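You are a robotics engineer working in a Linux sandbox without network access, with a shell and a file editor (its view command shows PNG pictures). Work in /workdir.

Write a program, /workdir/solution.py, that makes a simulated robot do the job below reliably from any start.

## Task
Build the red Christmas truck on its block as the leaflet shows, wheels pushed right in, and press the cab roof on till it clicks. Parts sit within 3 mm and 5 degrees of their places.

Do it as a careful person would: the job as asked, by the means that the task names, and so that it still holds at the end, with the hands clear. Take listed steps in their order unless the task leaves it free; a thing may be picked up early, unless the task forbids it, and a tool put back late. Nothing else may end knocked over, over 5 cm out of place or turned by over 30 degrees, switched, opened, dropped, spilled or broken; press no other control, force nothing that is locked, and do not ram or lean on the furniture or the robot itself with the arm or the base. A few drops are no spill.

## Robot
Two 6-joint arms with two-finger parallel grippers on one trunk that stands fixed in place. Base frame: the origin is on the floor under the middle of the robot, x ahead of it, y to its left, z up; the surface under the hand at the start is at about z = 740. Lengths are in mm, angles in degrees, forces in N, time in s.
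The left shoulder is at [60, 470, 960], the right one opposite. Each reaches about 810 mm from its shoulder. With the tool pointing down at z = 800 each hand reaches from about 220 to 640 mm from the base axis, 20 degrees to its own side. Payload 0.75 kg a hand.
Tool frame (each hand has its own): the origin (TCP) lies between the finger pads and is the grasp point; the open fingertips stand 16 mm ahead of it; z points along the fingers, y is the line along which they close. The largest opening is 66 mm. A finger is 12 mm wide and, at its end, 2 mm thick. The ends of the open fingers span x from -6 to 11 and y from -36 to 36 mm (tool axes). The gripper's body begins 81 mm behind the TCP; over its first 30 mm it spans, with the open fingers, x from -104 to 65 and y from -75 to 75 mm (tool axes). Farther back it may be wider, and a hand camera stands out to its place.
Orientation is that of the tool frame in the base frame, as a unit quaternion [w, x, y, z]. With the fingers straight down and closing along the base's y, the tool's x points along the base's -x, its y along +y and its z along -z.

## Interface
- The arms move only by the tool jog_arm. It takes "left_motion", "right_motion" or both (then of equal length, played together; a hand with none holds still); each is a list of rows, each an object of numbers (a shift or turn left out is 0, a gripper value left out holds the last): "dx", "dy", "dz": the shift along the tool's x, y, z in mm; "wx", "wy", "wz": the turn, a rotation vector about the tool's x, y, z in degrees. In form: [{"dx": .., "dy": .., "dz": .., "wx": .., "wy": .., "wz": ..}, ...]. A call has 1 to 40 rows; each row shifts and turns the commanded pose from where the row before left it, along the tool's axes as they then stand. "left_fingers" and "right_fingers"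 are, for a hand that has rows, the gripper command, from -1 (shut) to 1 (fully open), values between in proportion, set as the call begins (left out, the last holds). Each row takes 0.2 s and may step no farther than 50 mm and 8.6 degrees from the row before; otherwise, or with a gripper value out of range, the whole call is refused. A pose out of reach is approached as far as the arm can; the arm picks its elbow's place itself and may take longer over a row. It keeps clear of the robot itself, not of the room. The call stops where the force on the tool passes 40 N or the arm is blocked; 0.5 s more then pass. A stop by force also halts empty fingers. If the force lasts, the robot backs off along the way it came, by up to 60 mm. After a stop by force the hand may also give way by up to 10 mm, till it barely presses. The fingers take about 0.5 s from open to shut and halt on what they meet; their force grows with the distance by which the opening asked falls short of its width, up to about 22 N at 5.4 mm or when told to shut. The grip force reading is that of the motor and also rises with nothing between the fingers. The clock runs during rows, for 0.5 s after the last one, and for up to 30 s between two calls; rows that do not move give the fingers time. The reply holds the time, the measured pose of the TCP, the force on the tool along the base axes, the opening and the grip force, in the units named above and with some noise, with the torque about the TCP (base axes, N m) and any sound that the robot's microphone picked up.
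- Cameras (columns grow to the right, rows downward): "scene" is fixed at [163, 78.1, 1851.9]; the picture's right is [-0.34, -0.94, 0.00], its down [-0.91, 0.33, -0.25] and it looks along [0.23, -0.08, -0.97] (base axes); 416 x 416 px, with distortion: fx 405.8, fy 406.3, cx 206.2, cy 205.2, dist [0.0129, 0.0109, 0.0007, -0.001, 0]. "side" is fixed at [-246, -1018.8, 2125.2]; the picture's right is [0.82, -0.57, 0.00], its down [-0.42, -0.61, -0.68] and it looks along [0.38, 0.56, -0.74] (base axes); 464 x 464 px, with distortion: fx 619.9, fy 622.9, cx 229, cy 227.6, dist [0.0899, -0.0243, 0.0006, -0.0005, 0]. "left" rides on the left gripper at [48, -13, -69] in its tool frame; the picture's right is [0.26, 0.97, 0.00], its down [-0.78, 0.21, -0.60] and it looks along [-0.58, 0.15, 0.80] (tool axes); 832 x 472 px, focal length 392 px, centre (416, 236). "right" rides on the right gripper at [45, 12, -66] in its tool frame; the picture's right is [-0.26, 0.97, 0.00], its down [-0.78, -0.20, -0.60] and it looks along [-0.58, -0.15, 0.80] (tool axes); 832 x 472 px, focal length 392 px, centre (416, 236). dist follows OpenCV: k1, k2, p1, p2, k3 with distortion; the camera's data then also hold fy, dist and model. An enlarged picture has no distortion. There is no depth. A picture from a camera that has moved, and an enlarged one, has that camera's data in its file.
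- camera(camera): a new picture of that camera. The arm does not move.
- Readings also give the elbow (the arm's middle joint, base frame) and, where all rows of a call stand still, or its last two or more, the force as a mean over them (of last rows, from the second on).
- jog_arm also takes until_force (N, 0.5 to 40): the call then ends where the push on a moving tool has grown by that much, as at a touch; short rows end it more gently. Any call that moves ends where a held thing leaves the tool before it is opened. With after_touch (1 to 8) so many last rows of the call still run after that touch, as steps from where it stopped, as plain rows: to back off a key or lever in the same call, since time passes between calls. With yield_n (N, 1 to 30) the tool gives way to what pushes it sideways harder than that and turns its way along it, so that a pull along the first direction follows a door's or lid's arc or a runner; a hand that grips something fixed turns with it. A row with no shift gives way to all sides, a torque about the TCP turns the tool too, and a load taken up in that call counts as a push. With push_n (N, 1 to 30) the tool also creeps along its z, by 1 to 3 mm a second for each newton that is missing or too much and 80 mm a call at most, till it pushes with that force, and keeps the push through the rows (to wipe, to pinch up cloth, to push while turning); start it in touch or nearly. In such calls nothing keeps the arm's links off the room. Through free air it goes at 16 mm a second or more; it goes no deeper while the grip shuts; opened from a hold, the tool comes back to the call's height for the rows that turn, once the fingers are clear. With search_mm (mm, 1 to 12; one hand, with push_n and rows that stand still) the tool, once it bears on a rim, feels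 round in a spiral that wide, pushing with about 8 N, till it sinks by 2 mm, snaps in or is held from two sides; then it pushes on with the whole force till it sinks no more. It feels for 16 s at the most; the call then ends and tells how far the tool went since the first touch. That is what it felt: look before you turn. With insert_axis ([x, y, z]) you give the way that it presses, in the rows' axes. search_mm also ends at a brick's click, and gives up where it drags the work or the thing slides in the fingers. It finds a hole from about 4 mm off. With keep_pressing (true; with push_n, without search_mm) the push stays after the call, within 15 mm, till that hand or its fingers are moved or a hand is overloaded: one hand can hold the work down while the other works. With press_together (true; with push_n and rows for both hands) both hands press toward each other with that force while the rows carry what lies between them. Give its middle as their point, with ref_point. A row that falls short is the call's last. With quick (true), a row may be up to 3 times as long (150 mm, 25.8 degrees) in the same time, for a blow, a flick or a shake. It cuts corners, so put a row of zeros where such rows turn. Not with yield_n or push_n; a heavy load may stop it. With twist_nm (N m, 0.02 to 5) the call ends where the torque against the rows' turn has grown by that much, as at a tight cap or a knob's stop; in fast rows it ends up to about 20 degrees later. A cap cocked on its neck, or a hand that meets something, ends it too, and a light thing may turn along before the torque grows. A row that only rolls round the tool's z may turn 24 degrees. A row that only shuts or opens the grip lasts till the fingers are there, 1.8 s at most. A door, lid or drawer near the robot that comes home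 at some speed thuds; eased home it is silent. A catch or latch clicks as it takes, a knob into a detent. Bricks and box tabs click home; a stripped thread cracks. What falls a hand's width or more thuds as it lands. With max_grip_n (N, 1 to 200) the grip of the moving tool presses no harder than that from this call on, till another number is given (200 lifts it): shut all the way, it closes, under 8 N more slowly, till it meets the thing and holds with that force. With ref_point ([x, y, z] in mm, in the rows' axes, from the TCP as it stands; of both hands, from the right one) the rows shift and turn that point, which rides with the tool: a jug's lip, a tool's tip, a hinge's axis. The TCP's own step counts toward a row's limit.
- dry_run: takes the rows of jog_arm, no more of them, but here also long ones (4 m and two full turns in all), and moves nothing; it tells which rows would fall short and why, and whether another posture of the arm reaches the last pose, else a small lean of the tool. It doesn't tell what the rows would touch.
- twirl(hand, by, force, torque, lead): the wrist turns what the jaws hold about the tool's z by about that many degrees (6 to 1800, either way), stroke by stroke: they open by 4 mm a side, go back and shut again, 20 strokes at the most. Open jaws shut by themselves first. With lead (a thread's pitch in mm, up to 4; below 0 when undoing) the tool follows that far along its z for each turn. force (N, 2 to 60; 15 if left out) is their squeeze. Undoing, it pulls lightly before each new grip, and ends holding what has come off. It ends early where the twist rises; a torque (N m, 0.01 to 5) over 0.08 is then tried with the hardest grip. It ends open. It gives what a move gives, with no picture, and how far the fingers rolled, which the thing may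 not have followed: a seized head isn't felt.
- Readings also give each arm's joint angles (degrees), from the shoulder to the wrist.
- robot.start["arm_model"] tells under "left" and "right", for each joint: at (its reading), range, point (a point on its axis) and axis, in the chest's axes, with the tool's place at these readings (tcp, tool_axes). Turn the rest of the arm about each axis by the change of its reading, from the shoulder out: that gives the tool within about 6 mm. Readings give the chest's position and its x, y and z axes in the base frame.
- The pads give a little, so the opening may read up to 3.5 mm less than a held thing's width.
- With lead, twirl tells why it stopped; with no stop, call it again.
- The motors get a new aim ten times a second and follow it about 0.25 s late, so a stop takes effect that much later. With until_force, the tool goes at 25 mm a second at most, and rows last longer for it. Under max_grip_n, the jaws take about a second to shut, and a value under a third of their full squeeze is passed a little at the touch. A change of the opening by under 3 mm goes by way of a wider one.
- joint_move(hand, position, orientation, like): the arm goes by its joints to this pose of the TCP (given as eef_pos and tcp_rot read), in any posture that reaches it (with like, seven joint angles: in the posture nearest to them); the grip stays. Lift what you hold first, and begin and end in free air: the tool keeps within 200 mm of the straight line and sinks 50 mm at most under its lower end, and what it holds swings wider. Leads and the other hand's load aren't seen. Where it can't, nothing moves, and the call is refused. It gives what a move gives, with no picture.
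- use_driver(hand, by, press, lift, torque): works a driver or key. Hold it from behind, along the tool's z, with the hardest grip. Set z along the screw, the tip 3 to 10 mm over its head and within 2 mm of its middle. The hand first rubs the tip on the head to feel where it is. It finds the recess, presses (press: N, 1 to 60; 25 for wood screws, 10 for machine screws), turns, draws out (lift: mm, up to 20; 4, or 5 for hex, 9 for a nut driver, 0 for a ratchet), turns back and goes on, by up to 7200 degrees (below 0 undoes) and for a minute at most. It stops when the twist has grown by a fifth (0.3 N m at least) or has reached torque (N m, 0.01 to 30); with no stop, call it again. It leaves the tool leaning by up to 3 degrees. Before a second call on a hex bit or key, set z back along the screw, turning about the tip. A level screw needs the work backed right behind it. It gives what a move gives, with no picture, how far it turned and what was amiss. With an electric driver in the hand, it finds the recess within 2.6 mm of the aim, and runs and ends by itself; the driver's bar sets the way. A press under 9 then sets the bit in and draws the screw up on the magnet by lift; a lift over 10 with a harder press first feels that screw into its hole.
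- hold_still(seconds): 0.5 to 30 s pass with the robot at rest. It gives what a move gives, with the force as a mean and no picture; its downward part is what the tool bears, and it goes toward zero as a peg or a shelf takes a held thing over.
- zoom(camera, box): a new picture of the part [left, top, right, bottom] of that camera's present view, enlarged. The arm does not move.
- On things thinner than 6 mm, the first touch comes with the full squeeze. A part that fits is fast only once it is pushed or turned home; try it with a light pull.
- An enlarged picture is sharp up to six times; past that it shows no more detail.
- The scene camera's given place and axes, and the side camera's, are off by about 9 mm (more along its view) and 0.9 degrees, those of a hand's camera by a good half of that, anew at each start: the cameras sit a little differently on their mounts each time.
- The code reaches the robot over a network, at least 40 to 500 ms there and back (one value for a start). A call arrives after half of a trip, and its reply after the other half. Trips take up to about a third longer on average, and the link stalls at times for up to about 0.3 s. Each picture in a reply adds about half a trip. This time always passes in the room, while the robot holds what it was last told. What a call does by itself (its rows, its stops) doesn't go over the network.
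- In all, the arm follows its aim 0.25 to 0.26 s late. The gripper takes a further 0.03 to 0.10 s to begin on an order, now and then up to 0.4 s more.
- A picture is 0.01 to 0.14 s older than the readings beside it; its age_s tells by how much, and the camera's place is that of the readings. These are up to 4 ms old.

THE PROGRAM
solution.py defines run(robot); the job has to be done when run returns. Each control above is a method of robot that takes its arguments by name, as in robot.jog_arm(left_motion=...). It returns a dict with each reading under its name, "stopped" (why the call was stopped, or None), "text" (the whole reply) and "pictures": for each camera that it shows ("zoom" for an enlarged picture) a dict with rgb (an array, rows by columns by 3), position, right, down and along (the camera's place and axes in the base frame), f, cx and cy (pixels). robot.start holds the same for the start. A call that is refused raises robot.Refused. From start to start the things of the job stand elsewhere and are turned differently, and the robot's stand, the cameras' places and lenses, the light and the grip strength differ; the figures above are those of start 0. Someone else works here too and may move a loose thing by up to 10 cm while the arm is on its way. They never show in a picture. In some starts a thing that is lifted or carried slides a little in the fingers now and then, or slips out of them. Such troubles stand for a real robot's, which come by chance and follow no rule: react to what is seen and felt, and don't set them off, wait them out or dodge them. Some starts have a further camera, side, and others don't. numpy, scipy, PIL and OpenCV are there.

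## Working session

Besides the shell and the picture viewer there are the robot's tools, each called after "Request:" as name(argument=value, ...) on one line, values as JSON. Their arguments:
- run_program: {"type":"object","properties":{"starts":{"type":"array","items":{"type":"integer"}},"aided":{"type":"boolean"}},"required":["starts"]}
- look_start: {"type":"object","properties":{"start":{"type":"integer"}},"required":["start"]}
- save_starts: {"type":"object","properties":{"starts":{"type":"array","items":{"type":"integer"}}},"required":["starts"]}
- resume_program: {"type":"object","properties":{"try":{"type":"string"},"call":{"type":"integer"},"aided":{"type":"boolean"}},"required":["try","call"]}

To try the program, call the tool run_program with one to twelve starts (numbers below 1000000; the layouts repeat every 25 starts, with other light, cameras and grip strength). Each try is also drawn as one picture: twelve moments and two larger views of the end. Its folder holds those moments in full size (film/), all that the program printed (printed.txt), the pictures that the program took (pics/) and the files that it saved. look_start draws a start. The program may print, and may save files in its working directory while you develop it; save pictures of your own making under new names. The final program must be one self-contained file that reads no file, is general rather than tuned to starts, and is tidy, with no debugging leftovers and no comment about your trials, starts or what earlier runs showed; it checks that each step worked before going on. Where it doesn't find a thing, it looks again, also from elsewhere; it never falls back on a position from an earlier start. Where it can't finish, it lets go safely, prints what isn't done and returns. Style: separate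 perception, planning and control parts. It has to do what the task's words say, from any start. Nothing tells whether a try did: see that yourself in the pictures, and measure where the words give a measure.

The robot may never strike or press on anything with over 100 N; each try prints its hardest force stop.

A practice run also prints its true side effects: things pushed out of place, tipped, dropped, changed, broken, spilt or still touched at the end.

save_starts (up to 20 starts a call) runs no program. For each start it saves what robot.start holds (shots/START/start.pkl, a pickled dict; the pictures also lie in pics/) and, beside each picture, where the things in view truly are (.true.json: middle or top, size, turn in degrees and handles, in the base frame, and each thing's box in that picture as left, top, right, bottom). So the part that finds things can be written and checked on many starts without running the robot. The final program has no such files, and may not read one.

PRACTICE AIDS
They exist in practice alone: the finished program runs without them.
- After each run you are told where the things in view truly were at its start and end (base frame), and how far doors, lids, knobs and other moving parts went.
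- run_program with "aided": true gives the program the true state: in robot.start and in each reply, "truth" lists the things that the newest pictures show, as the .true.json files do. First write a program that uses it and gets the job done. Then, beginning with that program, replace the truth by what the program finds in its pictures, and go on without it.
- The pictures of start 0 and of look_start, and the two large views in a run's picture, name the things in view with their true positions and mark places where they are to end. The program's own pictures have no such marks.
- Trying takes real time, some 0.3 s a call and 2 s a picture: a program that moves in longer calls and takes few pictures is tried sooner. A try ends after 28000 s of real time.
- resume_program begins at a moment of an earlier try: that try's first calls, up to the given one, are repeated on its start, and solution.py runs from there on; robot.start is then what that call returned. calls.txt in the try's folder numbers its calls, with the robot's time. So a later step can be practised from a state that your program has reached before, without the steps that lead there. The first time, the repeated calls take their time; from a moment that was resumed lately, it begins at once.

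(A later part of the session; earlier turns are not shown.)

```bash
cd /workdir && cat dev/dims.py | cut -c1-230; ls dev/*.pkl
```

```text
exec(open('/workdir/dev/lib.py').read())
import inspect
from scipy.spatial import cKDTree
BUILD={'board':board_shape,'truck chassis':chassis_shape,'truck wheel':wheel_shape,'bed side':bed_side_shape,'stake rail':rail_shape,'little fir tree':tree_shape,'truck hood':hood_shape,'truck cab':cab_shape,'radiator grille':gril
PAR={n:{k:np.array(p.default,float) for k,p in inspect.signature(f).parameters.items()} for n,f in BUILD.items()}
def mk(n,P=None): return BUILD[n](**{k:(float(v) if v.ndim==0 else tuple(v)) for k,v in (P or PAR[n]).items()})
SH={n:mk(n) for n in BUILD}
IDX=[(n,k,i) for n in PAR for k in PAR[n] for i in range(PAR[n][k].size)]
P0=np.array([PAR[n][k].flat[i] for n,k,i in IDX])
table=Body('table',Shape([box((250,0,-19),(900,1300,20),TABLE)]))
def tpose(t,K):
    c=SH[t['name']].corners; T=pose(np.array(t['centre'])-K,rot((0,0,t['yaw'])))
    return T@pose(-(c.min(0)+c.max(0))/2)
def mkworld(truth):
    c=[t for t in truth if t['name']=='radiator grille'][0]['centre']; K=np.array([c[0]+25,c[1]-245,749])
    board=Body('board',SH['board']); ch=Body('truck chassis',SH['truck chassis'],pose((0,0,36)))
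    parts=[Body(t['name'],SH[t['name']],tpose(t,K)) for t in truth if t['name'] in SH and t['name']!='truck chassis' and t['tilt']==0]
    for b,t in zip(parts,[t for t in truth if t['name'] in SH and t['name']!='truck chassis' and t['tilt']==0]):
        b.local[2,3]+=t['foot_top_z'][0]-749-apply(b.pose,b.shape.corners)[:,2].min()
    return K,board,ch,parts
def fixed_sets():
    out=[]
    for s in (0,2,3,11):
        D=pickle.load(open(f'/workdir/runs/005_start{s}/d.pkl','rb')); K,board,ch,parts=mkworld(D['start']['truth'])
        sc=[table,board,ch]+parts; views=[]; free={}
        for pics in (D['tiles']+[p for t,p in D['z'][:15]],[p for t,p in D['zs'][:15]]):
            cam=Frame(inv(pose(K))@camera_pose(pics[0])); piv=Frame(); cam.attach(piv); V=[View(p,cam) for p in pics]
            for it in range(3): f=Fit(V,[board,ch]+parts,sc,{piv:[20,20,10,.6,.6,.6]}).search()
            f.refine(); print(s,f.support(board),f.support(ch)); views+=V; free[piv]=[15,15,10,.6,.6,.6]
        for b in parts:
            free[b]=[1,1,.5 if 'wheel' in b.name else .02,.05,.05,1]
        out.append(Fit(views,[board,ch]+parts,sc,free))
    return out
def dimfit(fits,reaches,sig=3):
  for reach in reaches:
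    dE={}
    for j,(n,k,i) in enumerate(IDX):
        P={a:b.copy() for a,b in PAR[n].items()}; P[k].flat[i]+=1e-3
        e0=SH[n].edges; e1=mk(n,P).edges; d,ix=cKDTree(e1[:,:3]).query(e0[:,:3])
        dE.setdefault(n,[]).append((j,np.where(d[:,None]<.01,(e1[ix,:3]-e0[:,:3])*1e3,0)))
    trees={n:cKDTree(SH[n].edges[:,:3]) for n in SH}
    cur=np.array([PAR[n][k].flat[i] for n,k,i in IDX])
    H=np.eye(len(IDX))*(1/sig**2+1); g=(P0-cur)/sig**2
    for f in fits:
        f.refine((reach,)); A=np.linalg.inv(f.prior); a=-A@f.moved(); B=np.zeros((len(A),len(IDX)))
        for o in f.outlines:
            J=np.einsum('ni,nik->nk',o.normals,o.jacobian(f.frames)); e,w=o.residuals(reach/3); w=w/3
            A+=(J.T*w)@J; a+=J.T@(w*e)
            if o.body.name not in SH: continue
            Jb=np.einsum('ni,nik->nk',o.normals,o.jacobian([o.body]))[:,:3]; ix=trees[o.body.name].query(o.points)[1]
            js=[j for j,d in dE[o.body.name]]; G=np.stack([(d[ix]*Jb).sum(1) for j,d in dE[o.body.name]],1)
            H[np.ix_(js,js)]+=(G.T*w)@G; g[js]+=G.T@(w*e); B[:,js]+=(J.T*w)@G
        H-=B.T@np.linalg.solve(A,B); g-=B.T@np.linalg.solve(A,a)
    st=np.linalg.solve(H,g)
    for (n,k,i),d in zip(IDX,st): PAR[n][k].flat[i]+=d
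    for n in SH: SH[n]=mk(n)
    for f in fits:
        for b in f.scenery:
            if b.name in SH: b.shape=SH[b.name]
  for n in PAR: print(n,', '.join(f'{k}={np.round(v,1).tolist()}' for k,v in PAR[n].items()))
def gallery(fits,names,n,size=370):
    ims=[]
    for name in names:
        c=sorted([(len(o),id(o),o,f) for f in fits for o in f.outlines if o.body.name==name],reverse=True); seen=set(); k=0
        for _,_,o,f in c:
            if (id(o.view.camera),id(o.body)) in seen: continue
            seen.add((id(o.view.camera),id(o.body))); ims.append(overlay(o.view,[o],2,o.body,size)); k+=1
            if k==n: break
    return ims
if __name__=='__main__':
    fits=fixed_sets(); dimfit(fits,[9,9,7,7,5,5,4,4,3,3])
    for f in fits: f.refine((3,))
    sheet(gallery(fits,['truck wheel','bed side','stake rail','little fir tree','truck hood','truck cab'],3)+gallery(fits,['radiator grille','tailgate','cab roof'],2),'/tmp/a.png',6,0.85)
dev/cal.pkl
```

```bash
cd /workdir && wc -l src/*.py dev/*.py
```

```text
   232 src/10_geometry.py
   196 src/20_solids.py
   105 src/25_kit.py
    33 src/26_bench.py
   157 src/28_kinds.py
   259 src/30_vision.py
   224 src/35_world.py
    98 src/42_eyes.py
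   400 src/50_planning.py
   207 src/60_control.py
   228 src/65_skills.py
   138 src/70_job.py
    15 dev/a1.py
     5 dev/a2.py
    18 dev/a3.py
    12 dev/a4.py
     9 dev/a5.py
     4 dev/build.py
    24 dev/cal.py
     8 dev/crop.py
    73 dev/dims.py
    41 dev/e1.py
     9 dev/ed.py
    33 dev/fake.py
    97 dev/hook.py
    15 dev/ik1.py
    33 dev/ins1.py
    32 dev/lib.py
    28 dev/plan.py
    21 dev/plan2.py
    15 dev/plan3.py
     9 dev/sheet.py
     7 dev/show.py
    12 dev/sum.py
    16 dev/t5.py
    14 dev/t6.py
     7 dev/truthsurvey.py
    53 dev/x0.py
  2887 total
```

```bash
cd /workdir && cat src/60_control.py
```

```text
# ======================================================================================
# Control
# ======================================================================================

class Mishap(Exception):
    """A step went wrong; the message tells how."""


def sag_and_friction(chain, joints):
    """By how much each joint's command must lead it to bear the arm, and how much more to move it."""
    waist, shoulder, elbow = joints[:3] * RAD
    tool = chain.forward(joints)
    outward = tool[:2, 2] @ (np.cos(waist), np.sin(waist))
    on_elbow = 3.38 * np.sin(shoulder + elbow) + 0.75 * outward
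    on_shoulder = 5.85 * np.sin(shoulder) + on_elbow
    on_wrist = chain.axes(joints)[1][3:] @ np.cross(tool[:3, 2], Z)
    return (np.r_[0, -0.166 * on_shoulder, -0.14 * on_elbow, on_wrist * (0.58, 0.15, 0)],
            np.array([0.1, 0.2 + 0.08 * abs(on_shoulder), 0.24, 0.03, 0.03, 0.06]))


class Arm:
    """Moves one hand so that its soft joints end up where they are wanted."""

    FAR_OFF = 9
    SHAKE = (1.3, -1.3, 1.3, -1.3)
    ROW = ("dx", "dy", "dz", "wx", "wy", "wz")
    GIVE = 1 / np.array([43, 265, 227, 78, 90, 10.4]) / RAD

    def __init__(self, robot, world, hand):
        self.robot, self.world, self.hand = robot, world, hand
        self.reply = robot.start
        self.aim, self.aim_is_known = None, False
        self.extra_lead = np.zeros((2, 6))
        self.wanted = hand.joints
        self.heard_click = False

    def _give(self, joints, force, point=(0, 0, 0)):
        """The lead of each joint with which a point of the tool exerts this force."""
        force = force @ self.hand.model.forward(joints)[:3, :3]
        jacobian = self.hand.chain.jacobian(joints)
        return self.GIVE * (force @ jacobian[:3] / RAD + np.cross(point, force) @ jacobian[3:]) / 1000

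    def _lead(self, joints, sense):
        sag, friction = sag_and_friction(self.hand.chain, joints)
        if self.hand.held:
            load = self._give(joints, WEIGHTS.get(self.hand.held.kind, 0.2) * Z)
            sag, friction = sag + load, friction + np.abs(load) * (0, 0.55, 0.2, 0, 0, 0)
        falling, rising = self.extra_lead
        return sag + sense * friction + (rising + falling) / 2 + sense * (rising - falling) / 2

    def _take(self, reply):
        self.reply = reply
        for hand in self.world.hands:
            hand.take(reply)
        self.heard_click |= bool(re.search(r"heard:.*(snap|click)", reply["text"]))
        if reply["stopped"]:
            self.aim_is_known, self.wanted = False, self.hand.joints
            raise Mishap(f"the {self.hand.side} arm was stopped: {reply['stopped']}")

    def _anchor(self):
        """Rows are relative, so the robot's commanded pose is first set to a known one."""
        hand = self.hand
        self.aim = hand.chain.forward(hand.joints + self._lead(hand.joints, 0))
        quaternion = np.roll(Rotation.from_matrix(self.aim[:3, :3]).as_quat(), 1)
        try:
            reply = self.robot.joint_move(hand=hand.side, position=self.aim[:3, 3].tolist(),
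                                          orientation=quaternion.tolist(),
                                          like=list(self.reply[f"{hand.side}_joint angles"]))
            self.aim_is_known = not reply["stopped"]
        except self.robot.Refused:
            pass

    def _rows(self, commands):
        for target in self.hand.chain.forward(np.array(commands)):
            distance, turning = gap(self.aim, target)
            for left in range(int(max(distance / 46, turning / 8.3)) + 1, 0, -1):
                twist = twist_between(self.aim, target) / left
                twist = np.r_[twist[:3].round(1), twist[3:].round(2)]
                self.aim = twisted(self.aim, twist)
                yield dict(zip(self.ROW, twist.tolist()))

    def _jog(self, rows, opening=None, **options):
        side = self.hand.side
        if opening is not None:
            options[f"{side}_fingers"] = float(np.clip(2 * opening / WIDEST - 1, -1, 1))
        for first in range(0, len(rows), 40):
            self._take(self.robot.jog_arm(**{f"{side}_motion": rows[first:first + 40]}, **options))

    def follow(self, postures, opening=None, free=True, exact=False, start=None):
        """Runs through these joint readings, one to a row. A free move refines the leads.

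        The first row takes up the friction and the last one lets some of it go. The robot ignores
        what is left of an aim below a millimetre, so an exact move ends with a shake of the roll,
        which makes it work the aim out afresh.
        """
        if not self.aim_is_known:
            self._anchor()
        postures = np.vstack([self.hand.joints if start is None else start, postures])
        senses = np.clip(np.diff(postures, axis=0) / 0.02, -1, 1)
        commands = [joints + self._lead(joints, sense) for joints, sense in zip(postures, [senses[0], *senses])]
        commands += [commands[-1] + (0, 0, 0, 0, 0, roll) for roll in (self.SHAKE if exact else [0])]
        self.wanted = postures[-1]
        commands += [self.wanted + self._lead(self.wanted, (0.7, 0.5, 0.7, 1, 1, 1) * senses[-1])]
        self._jog(list(self._rows(commands)), opening)
        if free and self.miss() > self.FAR_OFF:
            self.aim_is_known = False
        elif free and exact:
            miss = np.clip(self.wanted - self.hand.joints, -0.4, 0.4)
            share = (0.3 + 0.15 * np.outer((-1, 1), senses[-1])) * np.abs(senses[-1])
            self.extra_lead = np.clip(self.extra_lead + share * miss, -0.6, 0.6)

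    def miss(self):
        return gap(self.hand.model.forward(self.wanted), self.hand.tool.pose)[0]

    def travel(self, route, opening=None):
        """Follows a planned route at a brisk pace that eases off at both ends."""
        fine = np.vstack([np.linspace(a, b, int(np.abs(b - a).max()) + 2)
                          for a, b in zip(route, route[1:])])
        tools = self.hand.chain.forward(fine)
        twists = twist_between(tools[:-1], tools[1:])
        run = np.r_[0, np.cumsum(np.maximum(norm(twists[:, :3], axis=1) / 34, norm(twists[:, 3:], axis=1) / 7))]
        pace = np.ones(int(run[-1]) + 3)
        pace[[0, -1]] = 0.4
        marks = np.cumsum(pace) * run[-1] / pace.sum()
        self.follow(np.stack([np.interp(marks, run, column) for column in fine.T], 1), opening)

    def postures(self, tools):
        if np.ndim(tools) == 3:
            return np.array([self.postures(tool) for tool in tools])
        joints, spare = self.hand.model.inverse(tools, ease=True)
        if spare < -1:
            raise Mishap(f"the {self.hand.side} arm can't reach")
        return joints

    def line(self, goal, step=10, opening=None, free=True, exact=False):
        """Moves the tool straight to a pose."""
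        here = self.hand.tool.pose
        distance, turning = gap(here, goal)
        count = int(max(distance / step, turning / (0.5 * step))) + 1
        self.follow(self.postures([blend(here, goal, (k + 1) / count) for k in range(count)]),
                    opening, free, exact)

    def land(self, goal, way, points):
        """Takes short run-ups along `way` until these points of the tool are in line with their goals."""
        joints, back = self.postures([goal, pose(-3 * way) @ goal])
        least = (0.15, 0.15, 0.15, 0.3, 0.3, 0.5)
        run_up = np.where(joints > back, 1, -1) * np.maximum(np.abs(joints - back), least)
        self.wanted = joints
        for within in (0.5, 0.6, 0.8):
            miss = apply(self.hand.tool.pose, points) - apply(goal, points)
            if norm(np.cross(miss, way), axis=1).max() < within:
                break
            self.follow([joints - run_up, joints - 1.2 * run_up, joints - run_up / 2, joints], exact=True)

    def creep(self, goal, lag=4):
        """Goes on to a pose in short stages. Tells whether it got there without being held up."""
        start = self.hand.model.forward(self.wanted)
        way = unit(goal[:3, 3] - start[:3, 3])
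        stages = int(gap(start, goal)[0] / 8.5) + 1
        for shares in np.linspace(0, 1, 4 * stages + 1)[1:].reshape(stages, 4):
            self.follow(self.postures([blend(start, goal, share) for share in shares]),
                        free=False, start=self.wanted)
            if (self.hand.model.forward(self.wanted) - self.hand.tool.pose)[:3, 3] @ way > lag:
                return False
        return True

    def scrub(self, goal, size):
        """Bears lightly down towards a pose while the wrist rubs to and fro, so that pegs find their holes."""
        self.wanted = self.postures(goal)
        beat = np.arange(13)[:, None]
        sway = (0.2, 0, 0, 0.3, 1, 0.7) * np.sin(beat * (0.63, 0, 0, 1.57, np.pi, 1.26) + (0, 0, 0, 0.8, 1.57, 0))
        sway = sway * np.minimum(1, (12 - beat) / 3)
        lead = self._lead(self.wanted, np.array([0, 1, 0.2, 0, 0, 0]))
        self._jog(list(self._rows(self.wanted + lead + size * sway)))

    def push(self, force, point):
        """Leans on what a point of the tool touches, through the give of the joints, and eases off."""
        joints = self.hand.joints
        lead = self._give(joints, force, point)
        self.follow([joints + share * lead for share in (0.4, 0.8, 1)], free=False)
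        self.relax()

    def drag(self, goal, most):
        """Slides what the fingers hold to a pose, with as much force as it takes, up to `most`."""
        opening, force = self.hand.opening, np.zeros(3)
        while abs(self.hand.opening - opening) < 3 and norm(force) < most:
            left = (goal - self.hand.tool.pose)[:3, 3] * (1, 1, 0)
            if norm(left) < 2.5 or left @ force < 0:
                break
            stage = pose(left * (min(1, 12 / norm(left)) - 1)) @ goal
            joints = self.postures(stage)
            self.follow(np.linspace(self.wanted, joints + self._give(joints, force, PAD), 4)[1:],
                        free=False, start=self.wanted)
            force = force + 0.15 * (stage - self.hand.tool.pose)[:3, 3] * (1, 1, 0)
        self.follow(np.linspace(self.wanted, self.hand.joints, 4)[1:], free=False, start=self.wanted)

    def relax(self):
        self.follow([self.hand.joints], free=False)

    def set_fingers(self, opening, rows=2, **options):
        self._jog([{"dx": 0.0}] * rows, opening, **options)

    def grip(self):
        self.set_fingers(0, max_grip_n=8)
        self.set_fingers(0, 1, max_grip_n=200)
```

```bash
cd /workdir && cat src/65_skills.py
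```

```text
class Worker:
    """What one arm can do, guided by its camera: take, put down, fit and press."""

    HOVER = 4.0
    TRIALS = ((0, 0), (0, 0), (1.2, 0), (-1.2, 0), (0, 1.2), (0, -1.2))
    TIP = PAD + 3 * Z

    def __init__(self, robot, world, eyes, hand):
        self.world, self.eyes, self.hand = world, eyes, hand
        self.arm, self.planner = Arm(robot, world, hand), Planner(hand)
        self.partner, self.is_parked = None, False

    def relief(self, *but):
        return Relief([body for body in self.world.things if body not in (*but, self.hand.held)])

    def _travel(self, goal, opening=None):
        relief = self.relief()
        for _ in range(3):
            widest = max(self.hand.opening, opening or 0)
            self.arm.travel(self.planner.route(relief, self.arm.postures(goal), widest), opening)
            if self.arm.miss() < Arm.FAR_OFF:
                return
        raise Mishap(f"the {self.hand.side} arm fell short of its goal")

    def go(self, goal, opening=None):
        self.partner.park()
        self.is_parked = False
        self._travel(goal, opening)

    def park(self):
        """Waits beside the bench, out of the way and out of the scene camera's view."""
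        if not self.is_parked:
            sign = self.hand.sign
            self._travel(pose(self.hand.model.shoulder + (270, 150 * sign, 40), rot(29 * sign * Z) @ rot(180 * Y)))
            self.is_parked = True

    def view(self, target, wish, subject):
        """Looks at a point from about this direction. Tells whether the subject showed."""
        camera = self.hand.camera.local
        sight = camera[:3, :3] @ unit((0, -0.2, 1))
        goal = self.planner.pointing(self.relief(), camera[:3, 3] + 215 * sight, target, sight, wish, WIDEST)
        if goal is None:
            raise Mishap("there is no place to look from")
        self.go(goal, None if self.hand.held else WIDEST)
        return self.eyes.look(self.hand, subject)

    def watch(self, shift=0.4, lean=1.0):
        """Measures how the held part sits in the fingers."""
        part = self.hand.held
        part.loosen_in_grip(shift, lean)
        if self.hand.opening < 2 or not self.eyes.look(self.hand, part):
            raise Mishap(f"the {part.name} isn't seen in the fingers")

    def pick(self, part, carry):
        hand, arm = self.hand, self.arm
        grip, opening = carry.pick_grip, min(carry.width + PICK_PLAY, WIDEST)
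        planned = part.pose @ grip
        way = self.planner.way_out(self.relief(part), planned, opening, part)
        self.go(pose(STAND_OFF * way) @ planned, opening)
        for distance, step in ((18, 10), (0, 6)):
            part.loosen(0.7, 0.5, 0.5, 0.7)
            if not self.eyes.look(hand, part):
                self.world.forget(part)
                raise Mishap(f"the {part.name} is no longer where it was")
            moved, turned = gap(planned, part.pose @ grip)
            if moved > 6 or turned > 7:
                raise Mishap(f"the {part.name} lies otherwise than it seemed")
            arm.line(pose(distance * way) @ part.pose @ grip, step, free=distance > 0)
        part.failed_grips.append(grip)
        part.loosen(2, 1, 3, 4)
        if 1.2 < arm.miss() < 4:
            arm.line(part.pose @ grip, free=False)
        if arm.miss() > 4:
            raise Mishap(f"the fingers met something on the way to the {part.name}")
        arm.grip()
        if not max(2, carry.width - 6) < hand.opening < carry.width + 6:
            raise Mishap(f"the fingers missed the {part.name}")
        if part.seat:
            self.world.jostle_truck()
        rise = 30 * Z if not part.seat else -part.seat.way * (part.seat.depth + 6)
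        self.world.unseat(part)
        part.attach(hand.tool)
        hand.held = part
        arm.line(pose(rise) @ hand.tool.pose, 6)
        self.watch(1.5, 6)
        part.failed_grips.pop()

    def let_go(self, part, play=RELEASE_PLAY):
        hand = self.hand
        opening = min(hand.opening + play, WIDEST)
        hand.held = None
        self.arm.set_fingers(opening)
        way = self.planner.way_out(self.relief(part), hand.tool.pose, opening, part)
        self.arm.line(pose(STAND_OFF * way) @ hand.tool.pose, 8)

    def put_down(self, wish=None):
        """Sets the held part down on the board, in the wished pose if the grip allows it."""
        part, relief = self.hand.held, self.relief()
        goal = None if wish is None else self.planner.best_goal(relief, [(wish, 0)])
        if goal is None:
            goal = self.planner.best_goal(relief, rest_poses(part.kind, relief))
        if goal is None:
            raise Mishap(f"there is no way to put the {part.name} down")
        self.go(pose(20 * Z) @ goal @ inv(part.local))
        self.watch()
        self.arm.line(pose(5 * Z) @ goal @ inv(part.local), 6)
        self.arm.creep(pose(-0.7 * Z) @ goal @ inv(part.local))
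        part.attach(None)
        self.let_go(part, PICK_PLAY)
        part.loosen(1.5, 1, 2, 2)
        if not self.eyes.look(self.hand, part):
            self.world.forget(part)

    def fit(self, seat):
        """Brings the held part over its seat, lines it up by sight and slides it in."""
        hand, arm, world, part = self.hand, self.arm, self.world, self.hand.held
        relief = self.relief()
        entry = self.planner.best_goal(relief, entries(seat))
        if entry is None:
            raise Mishap(f"the {part.name} is held so that it won't go in")
        inside = seat.depth - seat.misfit(entry)[0]
        entry = inv(seat.pose) @ entry
        across = [X, np.cross(seat.way, X)]

        def tool_at(depth, aside=(0, 0)):
            shift = (depth - inside) * seat.way + np.dot(aside, across)
            return pose(shift) @ seat.pose @ entry @ inv(part.local)

        for aside in self.TRIALS:
            if world.chassis.doubt > 1.5:
                self.view(world.chassis.middle, -Z, world.chassis)
            self.go(pose(self.planner.way_in(relief, tool_at(-self.HOVER))) @ tool_at(-self.HOVER))
            self.watch()
            if arm.creep(tool_at(-self.HOVER, aside), lag=6):
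                self.watch(0.2, 0.5)
                arm.land(tool_at(-self.HOVER, aside), seat.way, apply(part.local, part.kind.guides))
                self._work_in(tool_at(0, aside), seat, seat.depth if part.kind in PRESS_FORCES else inside)
            world.jostle_truck()
            self.watch(0.8, 2)
            proud, beside, _ = seat.misfit(part.pose)
            if proud < seat.depth - 3 and beside < 4:
                break
            arm.line(pose(-seat.way * np.clip(seat.depth + 5 - proud, 5, None)) @ hand.tool.pose, 5)
        else:
            raise Mishap(f"the {part.name} won't go into its place")
        if part.kind in PRESS_FORCES:
            arm.push(PRESS_FORCES[part.kind] * seat.way, part.local[:3, 3])
        else:
            arm.relax()
        world.seat_part(seat, part)
        self.let_go(part)
        world.jostle_truck()
        seat.expect_sliding()

    def _work_in(self, mouth, seat, wanted):
        """Slides the held part from the seat's mouth to this depth, and rubs it about where it sticks."""
        if seat.kind is WHEEL:
            self.arm.creep(pose((wanted + 1.5) * seat.way) @ mouth)
            return
        foot, depth, stalls = self.hand.held.local[:3, 3], 0, 0
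        while depth < wanted - 1.2 and stalls < (2 if depth > 3 else 4):
            goal = pose(min(max(2 * depth, 0) + 4.5, wanted + 1.5) * seat.way) @ mouth
            if stalls:
                self.arm.scrub(goal, 0.5 * stalls)
            else:
                self.arm.creep(goal)
            before, depth = max(depth, 0), (apply(self.hand.tool.pose, foot) - apply(mouth, foot)) @ seat.way
            stalls = 0 if depth > before + 1.8 else stalls + 1

    def press(self, seat):
        """Presses a part home with the tips of the shut fingers."""
        hand, arm, part = self.hand, self.arm, seat.part
        button = apply(part.pose, part.kind.button)
        start = self.planner.pointing(self.relief(), self.TIP, button - 7 * seat.way, Z, unit(seat.way - 1.3 * Z), 0)
        if start is None:
            raise Mishap(f"there is no room to press the {seat.name}")
        self.go(pose(15 * Z - 5 * seat.way) @ start, 0)
        self.eyes.look(hand)
        arm.line(start, 6)
        arm.creep(pose((9 + seat.misfit(part.pose)[0]) * seat.way) @ start)
        arm.push(PRESS_FORCES.get(part.kind, 5) * seat.way, self.TIP)
        arm.line(start, 4)
        self.world.jostle_truck()
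        seat.expect_sliding()

    def slide_board(self, shift):
        """Slides the board over the table by the fence in front of the truck."""
        hand, arm, world = self.hand, self.arm, self.world
        tools = np.array([tool for tool, _, _ in pinches([FRONT_FENCE], Y, 40, leans=range(-40, 1, 3))])
        platform_then = Body("platform", world.platform.shape, pose(-shift) @ world.platform.pose)
        relief = Relief([platform_then if body is world.board else body for body in world.things])
        best = self.planner.best_of(relief, tools, 40, play=PICK_PLAY)
        if best is None:
            raise Mishap("there is no room to take hold of the board")
        self.go(pose(-6 * X) @ tools[best] @ pose(-35 * Z), 40 + PICK_PLAY)
        self.eyes.look(hand)
        arm.line(tools[best], 6, free=False)
        arm.grip()
        if abs(hand.opening - 39) > 3:
            raise Mishap("the fingers missed the fence")
        before = hand.tool.pose
        try:
            arm.drag(pose(shift) @ before, 24)
        finally:
            world.shift_bench(pose((apply(before, PAD) - apply(hand.tool.pose, PAD)) * (1, 1, 0)))
            world.board_has_slid = world.needs_survey = True
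        arm.set_fingers(40 + PICK_PLAY)
        arm.line(pose(-6 * X) @ hand.tool.pose @ pose(-35 * Z), 8)
        self.view(world.chassis.middle, -Z, world.chassis)

    def recover(self):
        """After a mishap: puts down what is still held, or else opens and backs away."""
        hand, part = self.hand, self.hand.held
        if self.is_parked:
            return
        self.world.jostle_truck()
        if part and hand.opening > 2:
            try:
                self.watch(1.5, 6)
                return self.put_down()
            except Mishap as mishap:
                print(f"Then {mishap}.")
        if hand.held:
            self.world.forget(hand.held)
            hand.held = None
        self.arm.set_fingers(min(hand.opening + PICK_PLAY, WIDEST))
```

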